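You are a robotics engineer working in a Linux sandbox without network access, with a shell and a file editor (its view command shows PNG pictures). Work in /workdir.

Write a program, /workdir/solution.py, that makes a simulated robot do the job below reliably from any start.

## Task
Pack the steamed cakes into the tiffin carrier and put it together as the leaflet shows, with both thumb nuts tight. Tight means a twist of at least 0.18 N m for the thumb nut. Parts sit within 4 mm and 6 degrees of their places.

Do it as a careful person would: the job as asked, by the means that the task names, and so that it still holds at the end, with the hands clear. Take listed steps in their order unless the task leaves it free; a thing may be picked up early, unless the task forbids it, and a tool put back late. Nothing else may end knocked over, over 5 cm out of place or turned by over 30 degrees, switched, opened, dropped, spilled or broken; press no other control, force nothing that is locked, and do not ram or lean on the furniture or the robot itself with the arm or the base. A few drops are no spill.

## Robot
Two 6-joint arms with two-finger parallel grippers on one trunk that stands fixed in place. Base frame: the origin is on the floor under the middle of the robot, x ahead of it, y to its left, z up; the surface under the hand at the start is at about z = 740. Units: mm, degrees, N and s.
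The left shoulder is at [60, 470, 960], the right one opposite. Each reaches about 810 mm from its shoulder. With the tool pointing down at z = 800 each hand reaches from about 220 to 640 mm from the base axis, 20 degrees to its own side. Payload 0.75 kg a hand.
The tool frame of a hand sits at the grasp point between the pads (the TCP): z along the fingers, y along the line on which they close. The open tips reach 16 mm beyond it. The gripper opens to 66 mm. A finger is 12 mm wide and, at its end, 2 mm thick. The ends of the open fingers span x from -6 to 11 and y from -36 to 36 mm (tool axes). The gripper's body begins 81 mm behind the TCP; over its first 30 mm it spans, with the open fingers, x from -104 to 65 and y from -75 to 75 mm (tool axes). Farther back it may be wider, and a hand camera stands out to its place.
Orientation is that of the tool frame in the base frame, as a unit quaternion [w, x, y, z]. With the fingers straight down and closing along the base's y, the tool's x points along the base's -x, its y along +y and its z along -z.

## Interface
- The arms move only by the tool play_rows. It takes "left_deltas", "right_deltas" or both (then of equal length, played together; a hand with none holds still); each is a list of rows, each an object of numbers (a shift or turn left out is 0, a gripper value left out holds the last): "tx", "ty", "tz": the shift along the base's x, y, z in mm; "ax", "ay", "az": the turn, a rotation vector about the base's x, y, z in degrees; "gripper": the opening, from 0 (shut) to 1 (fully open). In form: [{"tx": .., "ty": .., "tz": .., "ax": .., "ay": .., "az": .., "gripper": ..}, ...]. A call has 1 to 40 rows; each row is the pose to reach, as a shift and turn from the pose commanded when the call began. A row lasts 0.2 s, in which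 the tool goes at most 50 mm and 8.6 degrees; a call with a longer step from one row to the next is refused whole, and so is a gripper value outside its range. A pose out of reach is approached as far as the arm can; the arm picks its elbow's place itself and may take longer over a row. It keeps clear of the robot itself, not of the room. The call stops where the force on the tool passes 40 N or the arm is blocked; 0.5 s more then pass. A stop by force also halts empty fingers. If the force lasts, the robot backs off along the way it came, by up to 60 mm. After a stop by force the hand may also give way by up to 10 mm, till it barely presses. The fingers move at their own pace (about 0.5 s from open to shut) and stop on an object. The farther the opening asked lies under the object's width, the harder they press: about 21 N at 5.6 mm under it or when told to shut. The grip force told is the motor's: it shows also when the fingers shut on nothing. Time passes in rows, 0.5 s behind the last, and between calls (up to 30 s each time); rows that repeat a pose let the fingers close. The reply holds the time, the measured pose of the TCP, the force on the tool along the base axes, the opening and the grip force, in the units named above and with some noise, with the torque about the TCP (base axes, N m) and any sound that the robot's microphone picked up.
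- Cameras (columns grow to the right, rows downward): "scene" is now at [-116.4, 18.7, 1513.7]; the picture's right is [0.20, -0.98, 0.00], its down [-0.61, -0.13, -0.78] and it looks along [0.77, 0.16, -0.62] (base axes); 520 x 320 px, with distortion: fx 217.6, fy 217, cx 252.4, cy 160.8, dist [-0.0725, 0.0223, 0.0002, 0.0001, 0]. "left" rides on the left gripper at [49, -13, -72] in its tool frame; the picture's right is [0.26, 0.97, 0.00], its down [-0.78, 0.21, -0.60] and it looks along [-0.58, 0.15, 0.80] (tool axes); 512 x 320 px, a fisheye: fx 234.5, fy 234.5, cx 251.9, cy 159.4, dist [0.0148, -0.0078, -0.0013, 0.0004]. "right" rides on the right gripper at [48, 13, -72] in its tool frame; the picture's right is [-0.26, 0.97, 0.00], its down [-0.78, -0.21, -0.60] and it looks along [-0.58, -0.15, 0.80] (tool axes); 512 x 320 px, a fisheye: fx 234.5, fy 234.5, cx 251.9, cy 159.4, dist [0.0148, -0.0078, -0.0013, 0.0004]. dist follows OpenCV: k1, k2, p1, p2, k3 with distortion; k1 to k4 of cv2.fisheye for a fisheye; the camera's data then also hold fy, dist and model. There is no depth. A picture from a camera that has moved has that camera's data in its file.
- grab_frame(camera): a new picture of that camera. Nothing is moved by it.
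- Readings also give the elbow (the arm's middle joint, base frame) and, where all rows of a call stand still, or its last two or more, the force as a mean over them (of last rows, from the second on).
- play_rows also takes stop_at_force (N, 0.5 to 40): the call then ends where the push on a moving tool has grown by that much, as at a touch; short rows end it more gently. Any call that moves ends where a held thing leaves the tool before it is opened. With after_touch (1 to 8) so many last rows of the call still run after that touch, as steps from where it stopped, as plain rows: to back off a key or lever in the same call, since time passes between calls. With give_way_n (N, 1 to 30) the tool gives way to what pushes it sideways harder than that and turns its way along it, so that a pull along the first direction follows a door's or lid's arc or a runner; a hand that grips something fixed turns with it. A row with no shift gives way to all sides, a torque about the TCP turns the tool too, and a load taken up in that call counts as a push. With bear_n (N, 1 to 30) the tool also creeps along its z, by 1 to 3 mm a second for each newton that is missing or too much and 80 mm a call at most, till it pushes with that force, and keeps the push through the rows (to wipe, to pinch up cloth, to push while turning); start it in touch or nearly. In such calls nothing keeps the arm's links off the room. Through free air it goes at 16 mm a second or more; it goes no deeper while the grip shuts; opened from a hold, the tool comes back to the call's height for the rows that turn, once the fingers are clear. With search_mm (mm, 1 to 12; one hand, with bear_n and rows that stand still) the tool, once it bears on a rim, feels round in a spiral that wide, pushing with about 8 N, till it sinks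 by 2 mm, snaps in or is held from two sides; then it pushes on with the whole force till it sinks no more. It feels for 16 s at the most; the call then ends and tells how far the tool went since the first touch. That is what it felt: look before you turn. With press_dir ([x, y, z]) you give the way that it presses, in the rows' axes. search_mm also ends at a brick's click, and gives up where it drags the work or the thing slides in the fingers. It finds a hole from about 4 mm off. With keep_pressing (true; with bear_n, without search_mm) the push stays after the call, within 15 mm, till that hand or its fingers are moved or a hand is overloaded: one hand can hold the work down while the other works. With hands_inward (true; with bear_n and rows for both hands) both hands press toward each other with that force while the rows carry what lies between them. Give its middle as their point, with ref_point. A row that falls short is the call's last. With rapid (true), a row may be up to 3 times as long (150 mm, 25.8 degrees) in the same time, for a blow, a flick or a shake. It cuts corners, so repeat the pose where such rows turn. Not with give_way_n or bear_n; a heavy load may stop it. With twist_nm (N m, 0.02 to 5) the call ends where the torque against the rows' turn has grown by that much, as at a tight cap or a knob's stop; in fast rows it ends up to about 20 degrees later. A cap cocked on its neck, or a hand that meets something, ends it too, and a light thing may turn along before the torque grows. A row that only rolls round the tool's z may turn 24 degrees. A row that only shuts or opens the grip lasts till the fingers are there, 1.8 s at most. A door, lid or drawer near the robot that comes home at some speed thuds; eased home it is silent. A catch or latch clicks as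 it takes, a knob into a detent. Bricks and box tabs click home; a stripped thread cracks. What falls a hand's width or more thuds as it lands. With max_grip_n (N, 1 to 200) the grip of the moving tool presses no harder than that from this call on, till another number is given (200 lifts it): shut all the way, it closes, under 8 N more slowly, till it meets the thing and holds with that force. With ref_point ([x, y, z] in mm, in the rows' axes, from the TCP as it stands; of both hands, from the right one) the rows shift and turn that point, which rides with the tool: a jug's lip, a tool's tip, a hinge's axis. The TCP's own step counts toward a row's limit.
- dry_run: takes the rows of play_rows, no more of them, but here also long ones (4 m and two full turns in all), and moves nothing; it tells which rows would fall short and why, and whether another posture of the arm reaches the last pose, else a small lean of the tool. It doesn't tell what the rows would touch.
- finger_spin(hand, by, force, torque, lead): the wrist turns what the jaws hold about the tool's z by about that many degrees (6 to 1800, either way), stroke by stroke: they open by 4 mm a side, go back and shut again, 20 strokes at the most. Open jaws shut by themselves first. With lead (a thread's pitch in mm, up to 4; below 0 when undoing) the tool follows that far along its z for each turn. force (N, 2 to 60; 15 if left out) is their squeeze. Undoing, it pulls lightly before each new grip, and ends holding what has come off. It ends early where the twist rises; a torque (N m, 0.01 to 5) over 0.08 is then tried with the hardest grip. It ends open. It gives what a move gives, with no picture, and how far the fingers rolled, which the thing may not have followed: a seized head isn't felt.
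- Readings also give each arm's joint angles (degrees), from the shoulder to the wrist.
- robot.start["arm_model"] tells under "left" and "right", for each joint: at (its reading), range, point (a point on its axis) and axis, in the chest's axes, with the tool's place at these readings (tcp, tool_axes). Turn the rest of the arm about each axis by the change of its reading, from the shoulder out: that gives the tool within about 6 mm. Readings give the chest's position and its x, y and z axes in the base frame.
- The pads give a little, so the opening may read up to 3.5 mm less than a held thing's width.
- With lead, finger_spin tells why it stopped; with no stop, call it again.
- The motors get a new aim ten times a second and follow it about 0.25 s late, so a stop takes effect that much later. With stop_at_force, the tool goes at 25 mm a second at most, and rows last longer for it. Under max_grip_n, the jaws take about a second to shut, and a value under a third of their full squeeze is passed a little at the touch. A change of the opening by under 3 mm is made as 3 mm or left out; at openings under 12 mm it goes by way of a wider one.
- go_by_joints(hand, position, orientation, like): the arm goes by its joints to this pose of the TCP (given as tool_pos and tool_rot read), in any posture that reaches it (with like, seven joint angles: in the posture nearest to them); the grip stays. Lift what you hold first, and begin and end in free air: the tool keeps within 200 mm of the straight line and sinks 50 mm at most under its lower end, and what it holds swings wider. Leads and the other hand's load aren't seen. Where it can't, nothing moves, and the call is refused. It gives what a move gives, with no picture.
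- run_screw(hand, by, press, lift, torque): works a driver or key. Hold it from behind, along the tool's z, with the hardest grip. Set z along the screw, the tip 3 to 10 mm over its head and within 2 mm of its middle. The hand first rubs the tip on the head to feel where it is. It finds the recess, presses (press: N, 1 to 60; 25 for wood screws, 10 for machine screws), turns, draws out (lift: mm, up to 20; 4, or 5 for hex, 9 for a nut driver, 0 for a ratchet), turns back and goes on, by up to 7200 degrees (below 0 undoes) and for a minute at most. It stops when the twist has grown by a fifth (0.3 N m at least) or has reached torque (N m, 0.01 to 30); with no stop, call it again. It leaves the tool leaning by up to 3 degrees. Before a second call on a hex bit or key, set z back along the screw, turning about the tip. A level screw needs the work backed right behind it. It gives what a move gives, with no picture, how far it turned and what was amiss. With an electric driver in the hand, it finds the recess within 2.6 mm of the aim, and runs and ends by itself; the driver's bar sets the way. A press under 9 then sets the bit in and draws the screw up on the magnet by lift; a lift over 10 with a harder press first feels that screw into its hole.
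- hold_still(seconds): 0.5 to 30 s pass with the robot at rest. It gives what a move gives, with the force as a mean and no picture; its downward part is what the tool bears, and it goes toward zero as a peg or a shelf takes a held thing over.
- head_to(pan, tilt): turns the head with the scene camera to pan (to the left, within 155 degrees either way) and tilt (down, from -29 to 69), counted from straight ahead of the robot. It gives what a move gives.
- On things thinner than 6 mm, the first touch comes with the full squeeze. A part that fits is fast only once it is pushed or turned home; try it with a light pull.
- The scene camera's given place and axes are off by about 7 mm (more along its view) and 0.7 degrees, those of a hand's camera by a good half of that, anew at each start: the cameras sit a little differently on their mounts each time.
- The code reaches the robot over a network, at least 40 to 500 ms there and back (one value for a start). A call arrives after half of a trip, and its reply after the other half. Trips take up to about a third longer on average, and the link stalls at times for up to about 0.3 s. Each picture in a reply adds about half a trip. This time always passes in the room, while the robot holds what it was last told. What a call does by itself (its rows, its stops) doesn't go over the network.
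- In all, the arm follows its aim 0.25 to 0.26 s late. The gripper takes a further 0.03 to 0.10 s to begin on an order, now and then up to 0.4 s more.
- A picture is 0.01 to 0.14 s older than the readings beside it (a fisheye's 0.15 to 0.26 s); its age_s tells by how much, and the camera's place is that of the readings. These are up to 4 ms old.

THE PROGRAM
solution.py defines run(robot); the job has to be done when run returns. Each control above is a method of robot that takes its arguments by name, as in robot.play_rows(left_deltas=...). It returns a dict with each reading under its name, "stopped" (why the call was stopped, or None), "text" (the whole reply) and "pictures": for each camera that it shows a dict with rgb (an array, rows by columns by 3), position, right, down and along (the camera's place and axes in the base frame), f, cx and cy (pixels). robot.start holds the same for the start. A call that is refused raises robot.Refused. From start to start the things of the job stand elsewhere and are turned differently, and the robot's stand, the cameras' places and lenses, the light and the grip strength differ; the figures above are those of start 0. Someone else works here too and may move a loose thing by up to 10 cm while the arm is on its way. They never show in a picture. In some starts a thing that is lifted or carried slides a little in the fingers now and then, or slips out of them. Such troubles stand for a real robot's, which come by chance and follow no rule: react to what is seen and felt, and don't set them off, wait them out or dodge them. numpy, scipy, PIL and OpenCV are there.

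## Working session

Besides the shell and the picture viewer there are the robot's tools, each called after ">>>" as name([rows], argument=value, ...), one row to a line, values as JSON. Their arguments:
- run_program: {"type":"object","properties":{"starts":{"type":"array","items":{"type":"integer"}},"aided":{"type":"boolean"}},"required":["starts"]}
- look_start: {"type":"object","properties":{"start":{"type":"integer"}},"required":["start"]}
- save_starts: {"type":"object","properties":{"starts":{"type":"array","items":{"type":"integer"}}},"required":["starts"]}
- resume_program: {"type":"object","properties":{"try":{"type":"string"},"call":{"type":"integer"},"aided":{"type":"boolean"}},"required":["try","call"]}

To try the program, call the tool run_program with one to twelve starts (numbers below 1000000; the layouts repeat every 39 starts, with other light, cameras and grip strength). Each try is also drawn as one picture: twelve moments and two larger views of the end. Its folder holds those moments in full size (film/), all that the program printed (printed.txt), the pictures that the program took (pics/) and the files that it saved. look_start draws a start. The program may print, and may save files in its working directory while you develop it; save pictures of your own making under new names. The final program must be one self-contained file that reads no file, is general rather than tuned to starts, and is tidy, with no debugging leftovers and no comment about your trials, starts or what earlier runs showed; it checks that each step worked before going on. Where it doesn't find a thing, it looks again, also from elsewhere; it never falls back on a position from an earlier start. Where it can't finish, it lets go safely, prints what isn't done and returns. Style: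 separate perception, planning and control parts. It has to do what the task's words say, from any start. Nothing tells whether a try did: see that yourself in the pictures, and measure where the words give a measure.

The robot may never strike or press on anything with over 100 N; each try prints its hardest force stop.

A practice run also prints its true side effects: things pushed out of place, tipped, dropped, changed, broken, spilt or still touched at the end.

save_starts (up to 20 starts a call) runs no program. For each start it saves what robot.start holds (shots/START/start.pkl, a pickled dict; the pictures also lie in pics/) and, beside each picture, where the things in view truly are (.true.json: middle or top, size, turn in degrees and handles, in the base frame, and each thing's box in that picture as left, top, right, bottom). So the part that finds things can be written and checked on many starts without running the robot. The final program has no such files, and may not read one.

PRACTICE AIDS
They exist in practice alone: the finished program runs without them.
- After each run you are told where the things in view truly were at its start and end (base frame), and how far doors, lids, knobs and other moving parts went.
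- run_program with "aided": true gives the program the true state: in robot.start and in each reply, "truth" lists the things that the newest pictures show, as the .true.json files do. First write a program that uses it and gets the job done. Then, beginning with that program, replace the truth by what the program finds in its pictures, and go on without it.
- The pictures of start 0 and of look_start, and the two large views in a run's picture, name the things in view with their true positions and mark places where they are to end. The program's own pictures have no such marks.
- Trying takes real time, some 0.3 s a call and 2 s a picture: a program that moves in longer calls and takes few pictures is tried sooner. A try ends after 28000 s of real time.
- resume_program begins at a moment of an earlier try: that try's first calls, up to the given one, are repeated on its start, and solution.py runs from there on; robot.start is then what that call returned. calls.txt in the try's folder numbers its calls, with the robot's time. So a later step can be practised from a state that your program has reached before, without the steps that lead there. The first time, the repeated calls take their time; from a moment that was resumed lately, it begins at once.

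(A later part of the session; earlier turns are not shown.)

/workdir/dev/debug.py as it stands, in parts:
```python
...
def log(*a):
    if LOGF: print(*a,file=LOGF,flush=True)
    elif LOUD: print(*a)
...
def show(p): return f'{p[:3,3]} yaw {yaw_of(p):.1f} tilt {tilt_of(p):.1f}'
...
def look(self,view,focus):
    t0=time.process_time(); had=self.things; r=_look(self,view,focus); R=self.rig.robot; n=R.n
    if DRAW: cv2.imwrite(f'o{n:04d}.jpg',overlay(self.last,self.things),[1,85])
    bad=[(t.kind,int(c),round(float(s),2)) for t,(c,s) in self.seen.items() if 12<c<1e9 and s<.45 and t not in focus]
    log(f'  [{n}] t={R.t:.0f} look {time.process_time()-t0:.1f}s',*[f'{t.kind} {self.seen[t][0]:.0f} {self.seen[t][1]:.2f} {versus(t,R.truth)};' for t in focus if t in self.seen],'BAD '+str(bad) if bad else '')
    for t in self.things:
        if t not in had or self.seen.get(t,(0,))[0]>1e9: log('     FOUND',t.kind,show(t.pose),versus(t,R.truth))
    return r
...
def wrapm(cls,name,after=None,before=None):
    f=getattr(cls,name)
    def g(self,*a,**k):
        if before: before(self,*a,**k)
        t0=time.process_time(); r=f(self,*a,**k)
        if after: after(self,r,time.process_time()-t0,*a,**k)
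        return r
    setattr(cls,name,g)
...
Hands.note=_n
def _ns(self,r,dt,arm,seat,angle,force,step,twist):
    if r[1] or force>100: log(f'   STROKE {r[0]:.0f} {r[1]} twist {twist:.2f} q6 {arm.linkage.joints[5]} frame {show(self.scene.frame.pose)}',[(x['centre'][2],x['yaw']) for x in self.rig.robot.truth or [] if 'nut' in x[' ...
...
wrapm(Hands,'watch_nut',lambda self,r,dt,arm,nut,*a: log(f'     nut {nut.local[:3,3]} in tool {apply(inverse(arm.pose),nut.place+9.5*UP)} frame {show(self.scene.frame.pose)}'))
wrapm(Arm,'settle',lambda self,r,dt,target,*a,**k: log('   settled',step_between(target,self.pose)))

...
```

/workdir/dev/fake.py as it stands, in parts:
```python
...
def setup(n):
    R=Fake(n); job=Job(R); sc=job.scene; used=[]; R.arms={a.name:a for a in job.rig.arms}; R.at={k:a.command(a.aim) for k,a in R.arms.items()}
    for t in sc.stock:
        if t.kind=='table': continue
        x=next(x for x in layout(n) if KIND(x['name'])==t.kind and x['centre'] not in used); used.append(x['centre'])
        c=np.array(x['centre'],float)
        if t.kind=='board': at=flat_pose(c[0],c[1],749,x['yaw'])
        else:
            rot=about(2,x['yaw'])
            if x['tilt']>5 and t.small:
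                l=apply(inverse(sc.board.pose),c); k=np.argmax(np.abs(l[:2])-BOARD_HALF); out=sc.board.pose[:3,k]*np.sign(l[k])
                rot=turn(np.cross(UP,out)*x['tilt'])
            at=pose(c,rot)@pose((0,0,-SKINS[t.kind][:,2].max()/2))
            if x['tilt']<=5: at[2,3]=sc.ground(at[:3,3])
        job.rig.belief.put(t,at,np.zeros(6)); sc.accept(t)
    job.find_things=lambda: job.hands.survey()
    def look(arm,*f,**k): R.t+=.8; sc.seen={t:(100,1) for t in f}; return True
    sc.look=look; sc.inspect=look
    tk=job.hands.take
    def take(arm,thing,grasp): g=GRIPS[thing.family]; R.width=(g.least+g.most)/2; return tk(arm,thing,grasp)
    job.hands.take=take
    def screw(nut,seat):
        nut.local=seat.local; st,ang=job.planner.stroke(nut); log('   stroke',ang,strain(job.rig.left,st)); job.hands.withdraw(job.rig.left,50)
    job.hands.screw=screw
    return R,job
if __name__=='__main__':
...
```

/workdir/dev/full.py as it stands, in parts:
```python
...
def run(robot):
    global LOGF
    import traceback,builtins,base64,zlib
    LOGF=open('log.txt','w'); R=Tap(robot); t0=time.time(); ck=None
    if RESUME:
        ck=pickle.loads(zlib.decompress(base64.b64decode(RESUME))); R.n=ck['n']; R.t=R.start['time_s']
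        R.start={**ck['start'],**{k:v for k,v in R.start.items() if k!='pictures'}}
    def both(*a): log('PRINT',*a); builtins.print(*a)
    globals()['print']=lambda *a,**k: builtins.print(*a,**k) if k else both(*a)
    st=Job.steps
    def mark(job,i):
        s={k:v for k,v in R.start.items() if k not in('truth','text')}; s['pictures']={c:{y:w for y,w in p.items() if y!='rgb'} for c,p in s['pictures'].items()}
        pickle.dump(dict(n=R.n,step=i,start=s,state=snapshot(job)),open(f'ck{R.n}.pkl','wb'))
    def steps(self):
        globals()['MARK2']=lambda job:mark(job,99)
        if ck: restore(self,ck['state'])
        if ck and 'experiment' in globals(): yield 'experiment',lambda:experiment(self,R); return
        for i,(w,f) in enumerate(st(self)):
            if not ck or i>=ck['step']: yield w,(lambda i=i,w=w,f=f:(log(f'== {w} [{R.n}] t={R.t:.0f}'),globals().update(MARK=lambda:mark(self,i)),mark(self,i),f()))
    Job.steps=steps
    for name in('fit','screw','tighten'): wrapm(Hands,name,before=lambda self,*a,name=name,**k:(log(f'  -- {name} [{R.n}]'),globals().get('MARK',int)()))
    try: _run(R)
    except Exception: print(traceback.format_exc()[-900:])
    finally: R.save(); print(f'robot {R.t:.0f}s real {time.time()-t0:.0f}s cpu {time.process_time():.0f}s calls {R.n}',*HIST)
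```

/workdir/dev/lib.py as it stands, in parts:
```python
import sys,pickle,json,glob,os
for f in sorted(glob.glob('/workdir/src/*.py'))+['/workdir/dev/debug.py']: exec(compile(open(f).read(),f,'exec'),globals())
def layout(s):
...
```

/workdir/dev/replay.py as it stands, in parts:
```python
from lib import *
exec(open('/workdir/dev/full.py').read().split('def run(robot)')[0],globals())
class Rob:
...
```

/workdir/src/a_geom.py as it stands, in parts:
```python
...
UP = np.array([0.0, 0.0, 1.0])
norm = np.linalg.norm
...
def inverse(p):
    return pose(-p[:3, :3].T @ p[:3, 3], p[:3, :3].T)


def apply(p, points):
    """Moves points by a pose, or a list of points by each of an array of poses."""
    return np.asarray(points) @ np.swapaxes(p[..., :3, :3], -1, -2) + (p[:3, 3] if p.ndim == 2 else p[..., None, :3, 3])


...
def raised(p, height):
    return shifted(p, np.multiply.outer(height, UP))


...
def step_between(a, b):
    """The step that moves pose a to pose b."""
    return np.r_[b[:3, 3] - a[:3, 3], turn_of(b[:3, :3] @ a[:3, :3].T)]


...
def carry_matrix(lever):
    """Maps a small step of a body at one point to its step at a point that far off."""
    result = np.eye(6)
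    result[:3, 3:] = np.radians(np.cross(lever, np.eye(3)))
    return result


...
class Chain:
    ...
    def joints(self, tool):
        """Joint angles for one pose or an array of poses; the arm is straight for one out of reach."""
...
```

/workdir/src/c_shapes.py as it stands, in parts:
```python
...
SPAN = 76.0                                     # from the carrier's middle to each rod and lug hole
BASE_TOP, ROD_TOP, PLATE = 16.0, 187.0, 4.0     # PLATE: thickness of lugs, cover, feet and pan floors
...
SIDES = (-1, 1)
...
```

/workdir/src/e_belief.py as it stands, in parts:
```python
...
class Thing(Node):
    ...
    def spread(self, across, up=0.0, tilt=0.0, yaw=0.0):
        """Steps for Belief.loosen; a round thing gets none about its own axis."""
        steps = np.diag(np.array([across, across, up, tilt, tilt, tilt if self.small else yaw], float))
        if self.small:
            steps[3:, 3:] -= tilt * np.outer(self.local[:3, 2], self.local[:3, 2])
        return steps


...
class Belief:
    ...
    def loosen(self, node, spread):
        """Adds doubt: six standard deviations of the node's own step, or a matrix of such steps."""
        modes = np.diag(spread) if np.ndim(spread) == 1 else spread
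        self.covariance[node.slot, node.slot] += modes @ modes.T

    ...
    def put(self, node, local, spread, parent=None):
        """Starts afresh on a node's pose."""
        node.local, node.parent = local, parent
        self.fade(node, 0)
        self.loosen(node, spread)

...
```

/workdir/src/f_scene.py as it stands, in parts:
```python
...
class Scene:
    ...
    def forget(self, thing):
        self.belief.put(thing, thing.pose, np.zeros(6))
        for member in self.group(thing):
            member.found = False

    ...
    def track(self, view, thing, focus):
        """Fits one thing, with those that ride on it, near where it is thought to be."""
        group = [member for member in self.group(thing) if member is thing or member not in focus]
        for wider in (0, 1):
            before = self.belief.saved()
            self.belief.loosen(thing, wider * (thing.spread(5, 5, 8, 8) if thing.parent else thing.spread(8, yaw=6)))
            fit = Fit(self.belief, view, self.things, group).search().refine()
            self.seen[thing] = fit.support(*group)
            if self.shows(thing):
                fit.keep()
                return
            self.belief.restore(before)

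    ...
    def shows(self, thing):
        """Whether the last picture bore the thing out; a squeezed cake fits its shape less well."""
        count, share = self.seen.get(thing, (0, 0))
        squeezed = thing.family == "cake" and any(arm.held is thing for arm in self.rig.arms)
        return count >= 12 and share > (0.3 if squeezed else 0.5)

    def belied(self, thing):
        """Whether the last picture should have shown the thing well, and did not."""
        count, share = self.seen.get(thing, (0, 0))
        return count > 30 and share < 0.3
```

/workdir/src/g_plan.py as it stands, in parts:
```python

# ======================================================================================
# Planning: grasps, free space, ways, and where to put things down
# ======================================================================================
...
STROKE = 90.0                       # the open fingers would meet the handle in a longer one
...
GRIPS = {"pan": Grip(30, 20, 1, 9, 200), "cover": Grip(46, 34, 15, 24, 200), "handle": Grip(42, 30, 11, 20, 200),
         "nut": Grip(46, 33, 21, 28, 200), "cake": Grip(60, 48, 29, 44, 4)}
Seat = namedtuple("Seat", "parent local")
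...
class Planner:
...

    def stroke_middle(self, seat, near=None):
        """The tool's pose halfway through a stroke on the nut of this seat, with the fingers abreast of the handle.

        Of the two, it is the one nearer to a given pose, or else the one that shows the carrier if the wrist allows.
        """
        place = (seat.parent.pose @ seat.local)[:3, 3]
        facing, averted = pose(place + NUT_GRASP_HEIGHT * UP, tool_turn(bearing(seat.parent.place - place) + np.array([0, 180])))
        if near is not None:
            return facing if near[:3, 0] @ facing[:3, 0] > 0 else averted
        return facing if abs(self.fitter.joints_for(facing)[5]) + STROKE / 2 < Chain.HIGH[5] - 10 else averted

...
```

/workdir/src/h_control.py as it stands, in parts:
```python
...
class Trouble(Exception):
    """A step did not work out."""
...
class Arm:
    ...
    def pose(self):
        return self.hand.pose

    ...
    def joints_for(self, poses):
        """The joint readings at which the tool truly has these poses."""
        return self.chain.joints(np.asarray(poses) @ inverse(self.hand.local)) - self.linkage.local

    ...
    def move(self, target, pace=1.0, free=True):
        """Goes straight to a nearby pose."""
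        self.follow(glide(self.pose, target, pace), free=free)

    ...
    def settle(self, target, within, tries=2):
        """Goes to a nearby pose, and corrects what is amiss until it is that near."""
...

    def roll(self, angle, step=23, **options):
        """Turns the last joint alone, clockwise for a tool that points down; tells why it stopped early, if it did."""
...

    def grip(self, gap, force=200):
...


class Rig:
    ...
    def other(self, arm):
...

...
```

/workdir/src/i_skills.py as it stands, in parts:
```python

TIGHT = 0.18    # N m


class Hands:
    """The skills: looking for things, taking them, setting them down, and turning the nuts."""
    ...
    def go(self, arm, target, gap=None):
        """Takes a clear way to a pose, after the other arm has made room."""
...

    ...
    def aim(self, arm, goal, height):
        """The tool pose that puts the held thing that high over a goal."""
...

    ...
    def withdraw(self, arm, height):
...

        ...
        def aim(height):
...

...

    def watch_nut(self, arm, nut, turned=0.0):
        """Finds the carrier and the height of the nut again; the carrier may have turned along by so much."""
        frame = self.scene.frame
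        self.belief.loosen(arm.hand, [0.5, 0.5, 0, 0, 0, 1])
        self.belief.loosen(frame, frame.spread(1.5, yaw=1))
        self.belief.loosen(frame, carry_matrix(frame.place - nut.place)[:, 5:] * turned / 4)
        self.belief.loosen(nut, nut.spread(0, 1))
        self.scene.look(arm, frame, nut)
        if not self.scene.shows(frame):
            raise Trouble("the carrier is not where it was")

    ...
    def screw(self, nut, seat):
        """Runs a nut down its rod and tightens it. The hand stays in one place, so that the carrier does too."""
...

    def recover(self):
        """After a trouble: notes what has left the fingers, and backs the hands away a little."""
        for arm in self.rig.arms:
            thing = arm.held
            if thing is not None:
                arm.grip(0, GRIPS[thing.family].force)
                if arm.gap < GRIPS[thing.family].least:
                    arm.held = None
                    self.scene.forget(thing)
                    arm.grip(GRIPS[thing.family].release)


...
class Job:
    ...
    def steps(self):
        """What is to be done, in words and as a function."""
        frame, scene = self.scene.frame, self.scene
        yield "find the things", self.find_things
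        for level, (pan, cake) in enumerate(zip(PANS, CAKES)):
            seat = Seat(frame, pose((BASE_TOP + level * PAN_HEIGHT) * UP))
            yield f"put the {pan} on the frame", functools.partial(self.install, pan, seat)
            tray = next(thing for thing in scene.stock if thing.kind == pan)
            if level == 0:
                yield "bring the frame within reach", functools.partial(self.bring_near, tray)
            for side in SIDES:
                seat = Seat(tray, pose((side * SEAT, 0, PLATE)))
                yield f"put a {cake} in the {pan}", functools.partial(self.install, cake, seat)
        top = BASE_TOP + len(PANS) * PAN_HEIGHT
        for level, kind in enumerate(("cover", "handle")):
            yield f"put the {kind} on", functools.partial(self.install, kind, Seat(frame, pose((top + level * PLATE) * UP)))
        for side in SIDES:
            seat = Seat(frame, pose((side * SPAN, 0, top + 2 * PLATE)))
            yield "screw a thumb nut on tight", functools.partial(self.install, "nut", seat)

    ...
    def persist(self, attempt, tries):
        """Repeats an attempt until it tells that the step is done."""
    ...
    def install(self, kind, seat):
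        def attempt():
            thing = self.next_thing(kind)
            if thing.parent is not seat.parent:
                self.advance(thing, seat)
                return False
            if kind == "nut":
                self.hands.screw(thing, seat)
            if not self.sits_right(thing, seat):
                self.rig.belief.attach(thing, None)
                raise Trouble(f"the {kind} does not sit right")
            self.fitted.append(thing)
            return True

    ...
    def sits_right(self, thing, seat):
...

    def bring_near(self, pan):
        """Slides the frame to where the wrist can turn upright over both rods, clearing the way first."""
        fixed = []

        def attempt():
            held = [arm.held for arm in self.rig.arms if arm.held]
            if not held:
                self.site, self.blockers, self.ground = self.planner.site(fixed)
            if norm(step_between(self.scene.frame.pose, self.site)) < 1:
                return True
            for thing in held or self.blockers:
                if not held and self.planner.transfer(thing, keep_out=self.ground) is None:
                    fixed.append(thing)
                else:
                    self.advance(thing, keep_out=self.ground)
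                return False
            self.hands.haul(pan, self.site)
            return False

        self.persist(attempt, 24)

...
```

```bash
cd /workdir && python3 - <<'EOF'
p='src/i_skills.py'; s=open(p).read()
a=s.index('    def watch_nut(self'); b=s.index('    def recover(self')
s=s[:a]+'''    def recover(self'''+s[b+len('    def recover(self'):]
a=s.index('''# ======================================================================================
# The job''')
s=s[:a]+'''class Nutting:
    """Turning a thumb nut that sits on its rod. The hand stays in one place, so that the carrier does too."""

    SNUG, TIGHT = 0.12, 0.18    # N m
    SQUEEZE = 28

    def __init__(self, hands, nut, seat):
        self.hands, self.scene, self.belief, self.arm = hands, hands.scene, hands.belief, hands.rig.left
        self.nut, self.seat, self.grip = nut, seat, GRIPS["nut"]

    def __enter__(self):
        self.hands.go(self.arm, raised(self.hands.planner.stroke_middle(self.nut, self.seat), 35), self.grip.opening)
        self.watch()
        if self.scene.belied(self.nut):
            self.scene.forget(self.nut)
            raise Trouble("the nut is not on its rod")
        self.arm.move(self.middle, 0.4)
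        self.centre(1.0)
        self.arm.grip(self.grip.release)
        return self

    def __exit__(self, *trouble):
        self.arm.settle(self.middle, 5, tries=1)
        self.hands.withdraw(self.arm, 45)

    @property
    def middle(self):
        return self.hands.planner.stroke_middle(self.nut, self.seat, self.arm.pose)

    @property
    def height(self):
        return self.nut.local[2, 3] - self.seat.local[2, 3]

    def watch(self, turned=0.0):
        """Finds the carrier and the nut again; the carrier may have turned along by so much."""
        frame, nut = self.scene.frame, self.nut
        self.belief.loosen(self.arm.hand, [0.5, 0.5, 0, 0, 0, 1])
        self.belief.loosen(frame, frame.spread(1.5, yaw=1))
        self.belief.loosen(frame, carry_matrix(frame.place - nut.place)[:, 5:] * turned / 5)
        self.belief.put(nut, raised(self.seat.local, np.clip(self.height, 0, 10)), nut.spread(0.7, 1.2), frame)
        self.scene.look(self.arm, frame, nut)
        if not self.scene.shows(frame):
            raise Trouble("the carrier is not where it was")

    def centre(self, within, turned=0.0):
        self.watch(turned)
        if norm(step_between(self.arm.pose, self.middle)[:3] * [1, 1, 0.7]) > within:
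            self.arm.settle(self.middle, 1.2)

    def stroke(self, angle, step, twist):
        """Turns back, grips the nut, turns it and lets go.

        Tells how far the hand turned, whether the twist stopped it, and whether it was pushed aside.
        """
        arm = self.arm
        arm.roll((arm.joints_for(self.middle)[5] - arm.aim[5]) * arm.chain.sign[5] - angle / 2)
        arm.grip(0, self.SQUEEZE)
        gripped, start = self.grip.least < arm.gap < self.grip.most, arm.pose
        stopped = arm.roll(angle, step, twist_nm=twist) if gripped else None
        arm.grip(self.grip.release)
        if not gripped:
            raise Trouble("the fingers missed the nut")
        change = step_between(start, arm.pose)
        return norm(change[3:]), "torque" in (stopped or ""), norm(change[:2]) > 3.5

    def run_down(self):
        """Quick strokes until the nut bears on the handle."""
        for count in range(1, 61):
            turned, stopped, aside = self.stroke(STROKE, 23, self.SNUG)
            if stopped or aside or count % 5 == 0:
                self.centre(3)
                if self.height < (4.5 if stopped else 2 if aside else -np.inf):
                    return
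        raise Trouble("the nut does not run down")

    def tighten(self):
        """Slow strokes until the twist stops two in a row; where the fingers slip first, less is asked."""
        for margin in (0.12, 0.08, 0.04):
            stops = 0
            for _ in range(6):
                turned, stopped, _ = self.stroke(50, 2.5, self.TIGHT + margin)
                self.centre(2.5, turned)
                stops = stops + 1 if stopped else 0
                if stops == 2:
                    return
            self.run_down()
        raise Trouble("the nut does not get tight")


'''+s[a:]
s=s.replace("TIGHT = 0.18    # N m\n\n\n","")
s=s.replace('''        for side in SIDES:
            seat = Seat(frame, pose((side * SPAN, 0, top + 2 * PLATE)))
            yield "screw a thumb nut on tight", functools.partial(self.install, "nut", seat)
''','''        seats = [Seat(frame, pose((side * SPAN, 0, top + 2 * PLATE))) for side in SIDES]
        for seat in seats:
            yield "screw a thumb nut on", functools.partial(self.install, "nut", seat)
        yield "tighten the thumb nuts", functools.partial(self.tighten, seats)
''')
s=s.replace('''                self.hands.screw(thing, seat)
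            if not self.sits_right(thing, seat):
''','''                with Nutting(self.hands, thing, seat) as nutting:
                    nutting.run_down()
            elif not self.sits_right(thing, seat):
''')
s=s.replace('''    def bring_near(self''','''    def tighten(self, seats):
        """Tightens the nuts by turns, since each changes the load on the other."""
        def attempt(nut, seat):
            with Nutting(self.hands, nut, seat) as nutting:
                nutting.tighten()
            return True

        for k in (1, 0, 1):
            self.persist(functools.partial(attempt, self.fitted[k - 2], seats[k]), 4)

    def bring_near(self''')
open(p,'w').write(s)
p='src/g_plan.py'; s=open(p).read()
s=s.replace("def stroke_middle(self, seat, near=None):","def stroke_middle(self, nut, seat, near=None):")
s=s.replace('''halfway through a stroke on the nut of this seat, with the fingers abreast of the handle.''','''halfway through a stroke on a nut, with the fingers abreast of the handle.''')
s=s.replace("place = (seat.parent.pose @ seat.local)[:3, 3]\n        facing","place = apply(seat.parent.pose, [*nut.local[:2, 3], seat.local[2, 3]])\n        facing")
open(p,'w').write(s)
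p='src/f_scene.py'; s=open(p).read()
s=s.replace("        for wider in (0, 1):\n","        for wider in (0, 1) if thing.parent is None or not thing.small or thing.family == \"nut\" and thing.parent is not self.frame else (0,):\n")
open(p,'w').write(s)
p='dev/debug.py'; s=open(p).read()
a=s.index('def _ns('); b=s.index('wrapm(Arm,\'settle\'')
s=s[:a]+'''def _ns(self,r,dt,angle,step,twist):
    if r[1] or r[2] or step<10: log(f'   STROKE {r[0]:.0f} stop {r[1]} aside {r[2]} twist {twist:.2f} q6 {self.arm.linkage.joints[5]}',[(x['centre'][2],x['yaw']) for x in self.hands.rig.robot.truth or [] if 'nut' in x['name'] and x['centre'][2]>900])
wrapm(Nutting,'stroke',_ns)
wrapm(Nutting,'watch',lambda self,r,dt,*a: log(f'     nut {self.nut.local[:3,3]-self.seat.local[:3,3]} in tool {apply(inverse(self.arm.pose),self.nut.place+9.5*UP)} frame {show(self.scene.frame.pose)}'))
'''+s[b:]
open(p,'w').write(s)
p='dev/full.py'; s=open(p).read()
s=s.replace("for name in('fit','screw','tighten'): wrapm(Hands,name,","for cls,name in((Hands,'fit'),(Nutting,'__enter__')): wrapm(cls,name,")
open(p,'w').write(s)
p='dev/fake.py'; s=open(p).read()
a=s.index('    def screw(nut'); b=s.index('    return R,job')
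s=s[:a]+'''    def down(self): self.nut.local=self.seat.local; log('   stroke',self.arm.linkage.joints)
    Nutting.run_down=Nutting.tighten=down
'''+s[b:]
open(p,'w').write(s)
EOF
cat dev/lib.py; cd dev && OMP_NUM_THREADS=1 timeout 550 python3 fake.py 4 8 1 19 14 34 -v 2>&1 | grep -v "settled\|in hand\|TAKE\|SITS\|THREAD\|     nut" | cut -c1-200 | awk '{c[$0]++; if(c[$0]<=2) print}' | head -230
```

```text
import sys,pickle,json,glob,os
for f in sorted(glob.glob('/workdir/src/*.py'))+['/workdir/dev/debug.py']: exec(compile(open(f).read(),f,'exec'),globals())
def layout(s):
    return sum([json.load(open(f'/workdir/shots/{s}/pics/000_{c}.true.json'))['things'] for c in('scene','left','right')],[])
class Still:
    Refused=Exception
    def __init__(s,n): s.start=pickle.load(open(f'/workdir/shots/{n}/start.pkl','rb')); s.start['truth']=layout(n)
def sheet(ims,cols,name='/workdir/v/a.png'):
    ims=list(ims)
    while len(ims)%cols: ims.append(ims[0]*0)
    cv2.imwrite(name,np.vstack([np.hstack(ims[i:i+cols]) for i in range(0,len(ims),cols)]))
find the things
put the green pan on the frame
  PLAN green pan [572. 504. 749.] yaw -89.0 tilt 0.0 left pick -> seat [551. 286. 765.] yaw 91.0 tilt 0.0 cost 3.9 lean 30>30 (0.2s)
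  PLAN green pan [572. 504. 779.] yaw -89.0 tilt 0.0 left held -> seat [551. 286. 765.] yaw -89.0 tilt 0.0 cost 0.9 lean 30>30 (0.0s)
bring the frame within reach
  SITE [521. 301. 749.] yaw -89.0 tilt 0.0 move [-30.  15.   0.] reach [469.1 523.3] blockers [] (0.0s)
  SITE [521. 301. 749.] yaw -89.0 tilt 0.0 move [0. 0. 0.] reach [469.1 523.3] blockers [] (0.0s)
put a green cake in the green pan
  PLAN green cake [398. 678. 749.] yaw 135.0 tilt 0.0 left pick -> seat [520.5 328.  769. ] yaw -59.0 tilt 0.0 cost 6.7 lean 22>22 (0.9s)
  PLAN green cake [398. 678. 779.] yaw -0.0 tilt 0.0 left held -> seat [520.5 328.  769. ] yaw -59.0 tilt 0.0 cost 6.2 lean 22>22 (0.1s)
put a green cake in the green pan
  PLAN green cake [501. -80. 749.] yaw -89.0 tilt 0.0 right pick -> park [491.5 -25.1 749. ] yaw 30.0 tilt 0.0 cost 9.1 lean 22>22 (0.3s)
  PLAN green cake [501. -80. 779.] yaw 45.0 tilt 0.0 right held -> park [491.5 -25.  749. ] yaw 60.0 tilt 0.0 cost 8.8 lean 22>22 (0.0s)
  PLAN green cake [491.5 -25.  749. ] yaw 60.0 tilt 0.0 left pick -> seat [521.5 274.  769. ] yaw 121.0 tilt 0.0 cost 9.2 lean 22>22 (0.5s)
  PLAN green cake [491.5 -25.  779. ] yaw 150.0 tilt 0.0 left held -> seat [521.5 274.  769. ] yaw 121.0 tilt 0.0 cost 6.8 lean 22>22 (0.1s)
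put the yellow pan on the frame
  PLAN yellow pan [579.  68. 749.] yaw -89.0 tilt 0.0 left pick -> seat [521. 301. 815.] yaw 91.0 tilt 0.0 cost 5.2 lean 30>30 (0.0s)
  PLAN yellow pan [579.  68. 779.] yaw -89.0 tilt 0.0 left held -> seat [521. 301. 815.] yaw -89.0 tilt 0.0 cost 2.1 lean 30>30 (0.0s)
put a brown cake in the yellow pan
  PLAN brown cake [605.1 718.1 744.9] yaw 0.0 tilt 18.0 left pick -> seat [520.5 328.  819. ] yaw 111.0 tilt 0.0 cost 7.0 lean 11>22 (0.5s)
  PLAN brown cake [605.1 718.1 774.9] yaw 58.7 tilt 18.0 left held -> seat [520.5 328.  819. ] yaw 111.0 tilt 0.0 cost 4.5 lean 28>22 (0.1s)
put a brown cake in the yellow pan
  PLAN brown cake [567. -78. 749.] yaw -167.0 tilt 0.0 right pick -> park [501.9 -44.9 749. ] yaw 30.0 tilt 0.0 cost 10.6 lean 22>22 (0.0s)
  PLAN brown cake [567. -78. 779.] yaw 45.0 tilt 0.0 right held -> park [501.8 -44.8 749. ] yaw 60.0 tilt 0.0 cost 8.7 lean 22>22 (0.0s)
  PLAN brown cake [501.8 -44.8 749. ] yaw 60.0 tilt 0.0 right pick -> park [501.9 -44.9 749. ] yaw 30.0 tilt 0.0 cost 8.9 lean 22>22 (0.4s)
  PLAN brown cake [501.8 -44.8 779. ] yaw 60.0 tilt 0.0 right held -> park [501.8 -44.8 749. ] yaw 60.0 tilt 0.0 cost 8.5 lean 22>22 (0.0s)
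  PLAN brown cake [501.8 -44.8 749. ] yaw 60.0 tilt 0.0 right pick -> park [501.9 -44.9 749. ] yaw 30.0 tilt 0.0 cost 8.9 lean 22>22 (0.4s)
  PLAN brown cake [501.8 -44.8 779. ] yaw 60.0 tilt 0.0 right held -> park [501.8 -44.8 749. ] yaw 60.0 tilt 0.0 cost 8.5 lean 22>22 (0.0s)
4 FAIL put a brown cake in the yellow pan: too many tries robot 484s cpu 9s haul(-30,15,0) reach523 gc/r:9 bc/r:9 bc/r:8 bc/r:8 bc/r:8 bc/r:8 bc/r:8 bc/r:8 bc/r:8 bc/r:8 bc/r:8 bc/r:8 bc/r:8
find the things
put the green pan on the frame
  PLAN green pan [612. 279. 749.] yaw 90.0 tilt 0.0 left pick -> seat [600.  85. 765.] yaw -90.0 tilt 0.0 cost 14.0 lean 30>30 (0.1s)
  PLAN green pan [612. 279. 779.] yaw 90.0 tilt 0.0 left held -> seat [600.  85. 765.] yaw 90.0 tilt 0.0 cost 2.8 lean 30>30 (0.0s)
bring the frame within reach
  SITE [570. 400. 749.] yaw -90.0 tilt 0.0 move [-30. 315.   0.] reach [509.9 530.4] blockers ['pink pan', 'pink cake'] (1.0s)
  PLAN none pink pan
  SITE [630. 415. 749.] yaw -90.0 tilt 0.0 move [ 30. 330.   0.] reach [570.3 584.8] blockers ['pink cake'] (2.0s)
  PLAN pink cake [609. 480. 749.] yaw 38.0 tilt 0.0 left pick -> park [495.1 465.  749. ] yaw 0.0 tilt 0.0 cost 5.9 lean 11>11 (0.1s)
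  PLAN pink cake [609. 480. 749.] yaw 38.0 tilt 0.0 left pick -> park [495.1 465.  749. ] yaw 0.0 tilt 0.0 cost 5.9 lean 11>11 (0.1s)
  PLAN pink cake [609. 480. 779.] yaw 150.0 tilt 0.0 left held -> park [494.9 465.1 749. ] yaw 120.0 tilt 0.0 cost 5.7 lean 11>11 (0.0s)
  SITE [630. 415. 749.] yaw -90.0 tilt 0.0 move [ 30. 330.   0.] reach [570.3 584.8] blockers [] (2.0s)
  SITE [615. 415. 749.] yaw -90.0 tilt 0.0 move [-15.   0.  -0.] reach [555.3 570.2] blockers [] (0.3s)
  SITE [615. 415. 749.] yaw -90.0 tilt 0.0 move [0. 0. 0.] reach [555.3 570.2] blockers [] (0.3s)
  PLAN green cake [424. 436. 749.] yaw 3.0 tilt 0.0 left pick -> seat [615. 388. 769.] yaw 120.0 tilt 0.0 cost 6.6 lean 22>22 (0.6s)
  PLAN green cake [424. 436. 779.] yaw -75.0 tilt 0.0 left held -> seat [615. 388. 769.] yaw 120.0 tilt 0.0 cost 6.4 lean 22>22 (0.1s)
  PLAN green cake [ 541. -333.  749.] yaw -105.0 tilt 0.0 right pick -> park [425.1  -4.9 749. ] yaw 60.0 tilt 0.0 cost 8.9 lean 11>11 (0.1s)
  PLAN green cake [ 541. -333.  779.] yaw 15.0 tilt 0.0 right held -> park [425.1  -4.9 749. ] yaw 60.0 tilt 0.0 cost 8.6 lean 11>11 (0.0s)
  PLAN green cake [425.1  -4.9 749. ] yaw 60.0 tilt 0.0 left pick -> seat [615. 442. 769.] yaw -120.0 tilt 0.0 cost 7.7 lean 22>22 (0.5s)
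  PLAN green cake [425.1  -4.9 779. ] yaw 105.0 tilt 0.0 left held -> seat [615. 442. 769.] yaw -120.0 tilt 0.0 cost 7.7 lean 22>22 (0.1s)
put the yellow pan on the frame
  PLAN yellow pan [ 625. -133.  749.] yaw -90.0 tilt 0.0 right pick -> park [585.1  15.2 749. ] yaw 60.0 tilt 0.0 cost 17.1 lean 42>42 (0.1s)
  PLAN yellow pan [ 625. -133.  779.] yaw -90.0 tilt 0.0 right held -> park [584.9  14.8 749. ] yaw -120.0 tilt 0.0 cost 14.7 lean 42>42 (0.1s)
  PLAN yellow pan [584.9  14.8 749. ] yaw -120.0 tilt 0.0 left pick -> seat [615. 415. 815.] yaw 90.0 tilt 0.0 cost 5.0 lean 30>30 (0.0s)
  PLAN yellow pan [584.9  14.8 779. ] yaw -120.0 tilt 0.0 left held -> seat [615. 415. 815.] yaw -90.0 tilt 0.0 cost 1.9 lean 30>30 (0.0s)
Trying again: there is no clear way for the left arm
  PLAN yellow pan [584.9  14.8 779. ] yaw -120.0 tilt 0.0 left held -> seat [615. 415. 815.] yaw -90.0 tilt 0.0 cost 1.9 lean 30>30 (0.0s)
Trying again: there is no clear way for the left arm
8 FAIL put the yellow pan on the frame: there is no clear way for the left arm robot 322s cpu 12s pc/l:6 haul(30,330,0) haul(-15,0,-0) reach570 gc/r:9 yp/r:15
  PLAN green pan [625. 403. 749.] yaw -90.0 tilt 0.0 left pick -> seat [600. 185. 765.] yaw 90.0 tilt 0.0 cost 3.4 lean 30>30 (0.1s)
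  PLAN green pan [625. 403. 779.] yaw -90.0 tilt 0.0 left held -> seat [600. 185. 765.] yaw -90.0 tilt 0.0 cost 1.8 lean 30>30 (0.0s)
  SITE [480. 230. 749.] yaw -90.0 tilt 0.0 move [-120.   45.    0.] reach [451.  525.7] blockers ['handle', 'nut'] (1.1s)
  PLAN handle [487. 185. 749.] yaw -90.0 tilt 0.0 left pick -> park [635.1 405.1 749. ] yaw 135.0 tilt 0.0 cost 6.5 lean 10>10 (0.1s)
  PLAN handle [487. 185. 749.] yaw -90.0 tilt 0.0 left pick -> park [635.1 405.1 749. ] yaw 135.0 tilt 0.0 cost 6.5 lean 10>10 (0.1s)
  PLAN handle [487. 185. 779.] yaw -90.0 tilt 0.0 left held -> park [614.9 435.1 749. ] yaw -135.0 tilt 0.0 cost 6.4 lean 10>10 (0.1s)
  SITE [480. 230. 749.] yaw -90.0 tilt 0.0 move [-120.   45.    0.] reach [451.  525.7] blockers ['nut'] (0.8s)
  PLAN nut [430. 147. 749.] yaw -90.0 tilt 0.0 left pick -> park [414.9 565.1 749. ] yaw -60.0 tilt 0.0 cost 10.9 lean 0>0 (0.4s)
  PLAN nut [430. 147. 749.] yaw -90.0 tilt 0.0 left pick -> park [414.9 565.1 749. ] yaw -60.0 tilt 0.0 cost 10.9 lean 0>0 (0.3s)
  PLAN nut [430. 147. 779.] yaw 180.0 tilt 0.0 left held -> park [425.1  85.  749. ] yaw 180.0 tilt 0.0 cost 8.2 lean 0>0 (0.2s)
  SITE [480. 230. 749.] yaw -90.0 tilt 0.0 move [-120.   45.    0.] reach [451.  525.7] blockers [] (0.1s)
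  SITE [480. 230. 749.] yaw -90.0 tilt 0.0 move [0. 0. 0.] reach [451.  525.7] blockers [] (0.0s)
  PLAN green cake [650.  620.3 756.7] yaw 0.0 tilt 80.0 left pick -> park [443.3 565.  766.1] yaw 0.0 tilt 80.0 cost 40.4 lean 17>8 (0.1s)
  PLAN green cake [650.  620.3 786.7] yaw -147.1 tilt 80.0 left held -> park [443.3 565.  766.1] yaw 0.0 tilt 80.0 cost 35.6 lean 90>8 (0.1s)
  PLAN green cake [443.3 565.  766.6] yaw 0.0 tilt 80.0 left pick -> park [426.5 567.6 751.7] yaw 60.0 tilt 9.0 cost 13.6 lean 28>46 (0.3s)
  PLAN green cake [443.3 565.  796.6] yaw 57.1 tilt 80.0 left held -> park [426.5 567.6 751.7] yaw 60.0 tilt 9.0 cost 8.0 lean 25>46 (0.0s)
  PLAN green cake [426.5 567.6 749. ] yaw 60.0 tilt 0.0 left pick -> seat [480. 257. 769.] yaw -60.0 tilt 0.0 cost 6.2 lean 22>22 (0.8s)
  PLAN green cake [426.5 567.6 779. ] yaw 30.0 tilt 0.0 left held -> seat [480. 257. 769.] yaw -60.0 tilt 0.0 cost 6.1 lean 22>22 (0.1s)
  PLAN green cake [ 523. -221.  749.] yaw -63.0 tilt 0.0 right pick -> park [514.9  54.9 749. ] yaw -150.0 tilt 0.0 cost 15.1 lean 33>33 (0.1s)
  PLAN green cake [ 523. -221.  779.] yaw 135.0 tilt 0.0 right held -> park [514.9  54.9 749. ] yaw -150.0 tilt 0.0 cost 13.9 lean 33>33 (0.0s)
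  PLAN green cake [514.9  54.9 749. ] yaw -150.0 tilt 0.0 left pick -> seat [480. 203. 769.] yaw 120.0 tilt 0.0 cost 8.1 lean 22>22 (0.7s)
  PLAN green cake [514.9  54.9 779. ] yaw 180.0 tilt 0.0 left held -> seat [480. 203. 769.] yaw 120.0 tilt 0.0 cost 6.7 lean 22>22 (0.1s)
  PLAN yellow pan [625. -33. 749.] yaw -90.0 tilt 0.0 right pick -> park [605.   15.2 749. ] yaw 90.0 tilt 0.0 cost 33.1 lean 42>42 (0.0s)
  PLAN yellow pan [625. -33. 779.] yaw -90.0 tilt 0.0 right held -> park [605.   14.8 749. ] yaw -90.0 tilt 0.0 cost 29.1 lean 42>42 (0.0s)
  PLAN yellow pan [605.   14.8 749. ] yaw -90.0 tilt 0.0 left pick -> park [644.8 334.8 749. ] yaw -135.0 tilt 0.0 cost 19.7 lean 42>42 (0.1s)
  PLAN yellow pan [605.   14.8 779. ] yaw -90.0 tilt 0.0 left held -> park [644.8 334.8 749. ] yaw -135.0 tilt 0.0 cost 13.6 lean 42>42 (0.1s)
  PLAN yellow pan [644.8 334.8 749. ] yaw -135.0 tilt 0.0 left pick -> seat [480. 230. 815.] yaw -90.0 tilt 0.0 cost 12.4 lean 30>30 (0.1s)
  PLAN yellow pan [644.8 334.8 779. ] yaw -135.0 tilt 0.0 left held -> seat [480. 230. 815.] yaw -90.0 tilt 0.0 cost 1.9 lean 30>30 (0.0s)
  PLAN brown cake [525.  614.8 746. ] yaw 0.0 tilt 19.0 left pick -> seat [480. 257. 819.] yaw 100.0 tilt 0.0 cost 4.5 lean 8>11 (0.6s)
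  PLAN brown cake [525.  614.8 776. ] yaw 90.0 tilt 19.0 left held -> seat [480. 257. 819.] yaw 100.0 tilt 0.0 cost 4.1 lean 22>11 (0.1s)
  PLAN brown cake [ 644. -213.  749.] yaw -127.0 tilt 0.0 right pick -> park [514.9  54.9 749. ] yaw -150.0 tilt 0.0 cost 15.3 lean 33>33 (0.0s)
  PLAN brown cake [ 644. -213.  779.] yaw -135.0 tilt 0.0 right held -> park [526.4  77.4 751.7] yaw -120.0 tilt 9.0 cost 13.7 lean 33>42 (0.0s)
  PLAN brown cake [526.4  77.4 749. ] yaw -120.0 tilt 0.0 left pick -> seat [480. 203. 819.] yaw -100.0 tilt 0.0 cost 6.8 lean 11>11 (0.3s)
  PLAN brown cake [526.4  77.4 779. ] yaw -30.0 tilt 0.0 left held -> seat [480. 203. 819.] yaw -80.0 tilt 0.0 cost 4.0 lean 11>11 (0.1s)
  PLAN brown cake [526.4  77.4 779. ] yaw -30.0 tilt 0.0 left held -> seat [480. 203. 819.] yaw -80.0 tilt 0.0 cost 4.0 lean 11>11 (0.1s)
1 FAIL put a brown cake in the yellow pan: there is no clear way for the left arm robot 498s cpu 13s han/l:6 nut/l:8 haul(-120,45,0) reach526 gc/l:36 gc/l:8 gc/r:14 yp/r:29 yp/l:14 bc/r:14
  PLAN green pan [591. 557. 749.] yaw -16.0 tilt 0.0 left pick -> seat [543. 204. 765.] yaw 76.0 tilt 0.0 cost 3.1 lean 30>30 (0.1s)
  PLAN green pan [591. 557. 779.] yaw -16.0 tilt 0.0 left held -> seat [543. 204. 765.] yaw 76.0 tilt 0.0 cost 1.5 lean 30>30 (0.0s)
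  PLAN green pan [591. 557. 779.] yaw -16.0 tilt 0.0 left held -> seat [543. 204. 765.] yaw 76.0 tilt 0.0 cost 1.5 lean 30>30 (0.0s)
19 FAIL put the green pan on the frame: there is no clear way for the left arm robot 54s cpu 4s 
  PLAN green pan [525. 503. 749.] yaw -90.0 tilt 0.0 left pick -> seat [500. 285. 765.] yaw 90.0 tilt 0.0 cost 4.1 lean 30>30 (0.1s)
  PLAN green pan [525. 503. 779.] yaw -90.0 tilt 0.0 left held -> seat [500. 285. 765.] yaw -90.0 tilt 0.0 cost 1.0 lean 30>30 (0.0s)
  SITE [500. 285. 749.] yaw -90.0 tilt 0.0 move [0. 0. 0.] reach [453.3 511.6] blockers [] (0.0s)
  PLAN green cake [438.  710.6 746.5] yaw 0.0 tilt 23.0 left pick -> seat [500. 312. 769.] yaw -60.0 tilt 0.0 cost 6.4 lean 1>22 (0.8s)
  PLAN green cake [438.  710.6 776.5] yaw -90.0 tilt 23.0 left held -> seat [500. 312. 769.] yaw -60.0 tilt 0.0 cost 6.1 lean 31>22 (0.1s)
  PLAN green cake [ 429. -130.  749.] yaw 22.0 tilt 0.0 right pick -> park [425.1 -34.9 749. ] yaw 60.0 tilt 0.0 cost 6.9 lean 11>11 (0.3s)
  PLAN green cake [ 429. -130.  779.] yaw 45.0 tilt 0.0 right held -> park [425.1 -34.9 749. ] yaw 60.0 tilt 0.0 cost 6.8 lean 11>11 (0.0s)
  PLAN green cake [425.1 -34.9 749. ] yaw 60.0 tilt 0.0 left pick -> seat [500. 258. 769.] yaw 120.0 tilt 0.0 cost 7.1 lean 22>22 (0.6s)
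  PLAN green cake [425.1 -34.9 779. ] yaw 105.0 tilt 0.0 left held -> seat [500. 258. 769.] yaw 120.0 tilt 0.0 cost 5.9 lean 22>22 (0.1s)
  PLAN yellow pan [525.  67. 749.] yaw -90.0 tilt 0.0 left pick -> seat [500. 285. 815.] yaw 90.0 tilt 0.0 cost 3.4 lean 30>30 (0.1s)
  PLAN yellow pan [525.  67. 779.] yaw -90.0 tilt 0.0 left held -> seat [500. 285. 815.] yaw -90.0 tilt 0.0 cost 2.0 lean 30>30 (0.0s)
  PLAN brown cake [466. 630. 749.] yaw 176.0 tilt 0.0 left pick -> seat [500. 312. 819.] yaw 90.0 tilt 0.0 cost 4.4 lean 0>0 (0.6s)
  PLAN brown cake [466. 630. 779.] yaw -75.0 tilt 0.0 left held -> seat [500. 312. 819.] yaw 90.0 tilt 0.0 cost 4.8 lean 0>0 (0.1s)
  PLAN brown cake [ 554. -115.  749.] yaw -143.0 tilt 0.0 right pick -> park [445.1 -24.9 749. ] yaw 60.0 tilt 0.0 cost 7.6 lean 22>22 (0.0s)
  PLAN brown cake [ 554. -115.  779.] yaw 30.0 tilt 0.0 right held -> park [445.1 -24.9 749. ] yaw 60.0 tilt 0.0 cost 6.7 lean 22>22 (0.0s)
  PLAN brown cake [445.1 -24.9 749. ] yaw 60.0 tilt 0.0 left pick -> seat [500. 258. 819.] yaw -70.0 tilt 0.0 cost 6.6 lean 22>22 (0.6s)
  PLAN brown cake [445.1 -24.9 779. ] yaw -45.0 tilt 0.0 left held -> seat [500. 258. 819.] yaw -70.0 tilt 0.0 cost 4.6 lean 22>22 (0.1s)
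put the pink pan on the frame
  PLAN pink pan [367. 503. 749.] yaw -90.0 tilt 0.0 left pick -> seat [500. 285. 865.] yaw 90.0 tilt 0.0 cost 1.5 lean 30>30 (0.1s)
  PLAN pink pan [367. 503. 779.] yaw -90.0 tilt 0.0 left held -> seat [500. 285. 865.] yaw 90.0 tilt 0.0 cost 1.2 lean 30>30 (0.0s)
put a pink cake in the pink pan
  PLAN pink cake [544. 688. 749.] yaw -64.0 tilt 0.0 left pick -> seat [500. 258. 869.] yaw 100.0 tilt 0.0 cost 4.0 lean 11>11 (0.4s)
  PLAN pink cake [544. 688. 779.] yaw -120.0 tilt 0.0 left held -> seat [500. 258. 869.] yaw 80.0 tilt 0.0 cost 4.6 lean 11>11 (0.1s)
put a pink cake in the pink pan
  PLAN pink cake [360. -80. 749.] yaw -90.0 tilt 0.0 left pick -> seat [500. 312. 869.] yaw -70.0 tilt 0.0 cost 5.3 lean 22>22 (0.4s)
  PLAN pink cake [360. -80. 779.] yaw 90.0 tilt 0.0 left held -> seat [500. 312. 869.] yaw -70.0 tilt 0.0 cost 4.6 lean 22>22 (0.1s)
put the cover on
  PLAN cover [367.  67. 749.] yaw -90.0 tilt 0.0 left pick -> seat [500. 285. 915.] yaw -90.0 tilt 0.0 cost 3.0 lean 0>0 (0.1s)
  PLAN cover [367.  67. 779.] yaw -90.0 tilt 0.0 left held -> seat [500. 285. 915.] yaw 90.0 tilt 0.0 cost 1.5 lean 0>0 (0.0s)
put the handle on
  PLAN none handle
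Trying again: no hand can move the handle
  PLAN none handle
Trying again: no hand can move the handle
14 FAIL put the handle on: no hand can move the handle robot 424s cpu 11s reach512 gc/r:7 bc/r:7
  PLAN green pan [625. 403. 749.] yaw -90.0 tilt 0.0 left pick -> seat [600. 185. 765.] yaw 90.0 tilt 0.0 cost 3.4 lean 30>30 (0.1s)
  PLAN green pan [625. 403. 779.] yaw -90.0 tilt 0.0 left held -> seat [600. 185. 765.] yaw -90.0 tilt 0.0 cost 1.8 lean 30>30 (0.0s)
  SITE [555. 425. 749.] yaw -75.0 tilt 0.0 move [-45. 240.  15.] reach [476.1 528. ] blockers ['pink pan'] (1.1s)
  PLAN none pink pan
  SITE [480. 200. 749.] yaw -105.0 tilt 0.0 move [-120.   15.  -15.] reach [481.5 527.4] blockers ['handle', 'nut'] (1.1s)
  PLAN handle [487. 185. 749.] yaw -90.0 tilt 0.0 left pick -> park [615.1 425.1 749. ] yaw 120.0 tilt 0.0 cost 6.1 lean 10>10 (0.1s)
  PLAN handle [487. 185. 749.] yaw -90.0 tilt 0.0 left pick -> park [615.1 425.1 749. ] yaw 120.0 tilt 0.0 cost 6.1 lean 10>10 (0.1s)
  PLAN handle [487. 185. 779.] yaw -90.0 tilt 0.0 left held -> park [594.9 434.9 749. ] yaw -75.0 tilt 0.0 cost 6.1 lean 10>10 (0.1s)
  SITE [480. 200. 749.] yaw -105.0 tilt 0.0 move [-120.   15.  -15.] reach [481.5 527.4] blockers ['nut'] (1.1s)
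  PLAN nut [430. 147. 749.] yaw -90.0 tilt 0.0 left pick -> park [555.  335.1 749. ] yaw -90.0 tilt 0.0 cost 11.1 lean 0>0 (0.4s)
  PLAN nut [430. 147. 749.] yaw -90.0 tilt 0.0 left pick -> park [555.  335.1 749. ] yaw -90.0 tilt 0.0 cost 11.1 lean 0>0 (0.4s)
  PLAN nut [430. 147. 779.] yaw -135.0 tilt 0.0 left held -> park [555.  335.1 749. ] yaw -90.0 tilt 0.0 cost 8.5 lean 0>0 (0.3s)
  SITE [480. 200. 749.] yaw -105.0 tilt 0.0 move [-120.   15.  -15.] reach [481.5 527.4] blockers [] (0.8s)
  SITE [480. 200. 749.] yaw -105.0 tilt 0.0 move [0. 0. 0.] reach [481.5 527.4] blockers [] (0.0s)
  PLAN green cake [503. 579. 749.] yaw -26.0 tilt 0.0 left pick -> seat [487.  226.1 769. ] yaw -75.0 tilt 0.0 cost 6.8 lean 22>22 (0.8s)
  PLAN green cake [503. 579. 779.] yaw -30.0 tilt 0.0 left held -> seat [487.  226.1 769. ] yaw -75.0 tilt 0.0 cost 6.2 lean 22>22 (0.1s)
  PLAN green cake [ 549. -223.  749.] yaw 14.0 tilt 0.0 right pick -> park [425.   64.9 749. ] yaw -90.0 tilt 0.0 cost 12.8 lean 33>33 (0.1s)
  PLAN green cake [ 549. -223.  779.] yaw -90.0 tilt 0.0 right held -> park [425.   64.9 749. ] yaw -90.0 tilt 0.0 cost 11.8 lean 33>33 (0.0s)
  PLAN green cake [425.   64.9 749. ] yaw -90.0 tilt 0.0 left pick -> seat [473.  173.9 769. ] yaw 105.0 tilt 0.0 cost 7.5 lean 22>22 (0.8s)
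  PLAN green cake [425.   64.9 779. ] yaw 180.0 tilt 0.0 left held -> seat [473.  173.9 769. ] yaw 105.0 tilt 0.0 cost 6.6 lean 22>22 (0.1s)
  PLAN none yellow pan
Trying again: no hand can move the yellow pan
  PLAN none yellow pan
Trying again: no hand can move the yellow pan
34 FAIL put the yellow pan on the frame: no hand can move the yellow pan robot 234s cpu 9s han/l:6 nut/l:8 haul(-120,15,-15) reach527 gc/r:12
```

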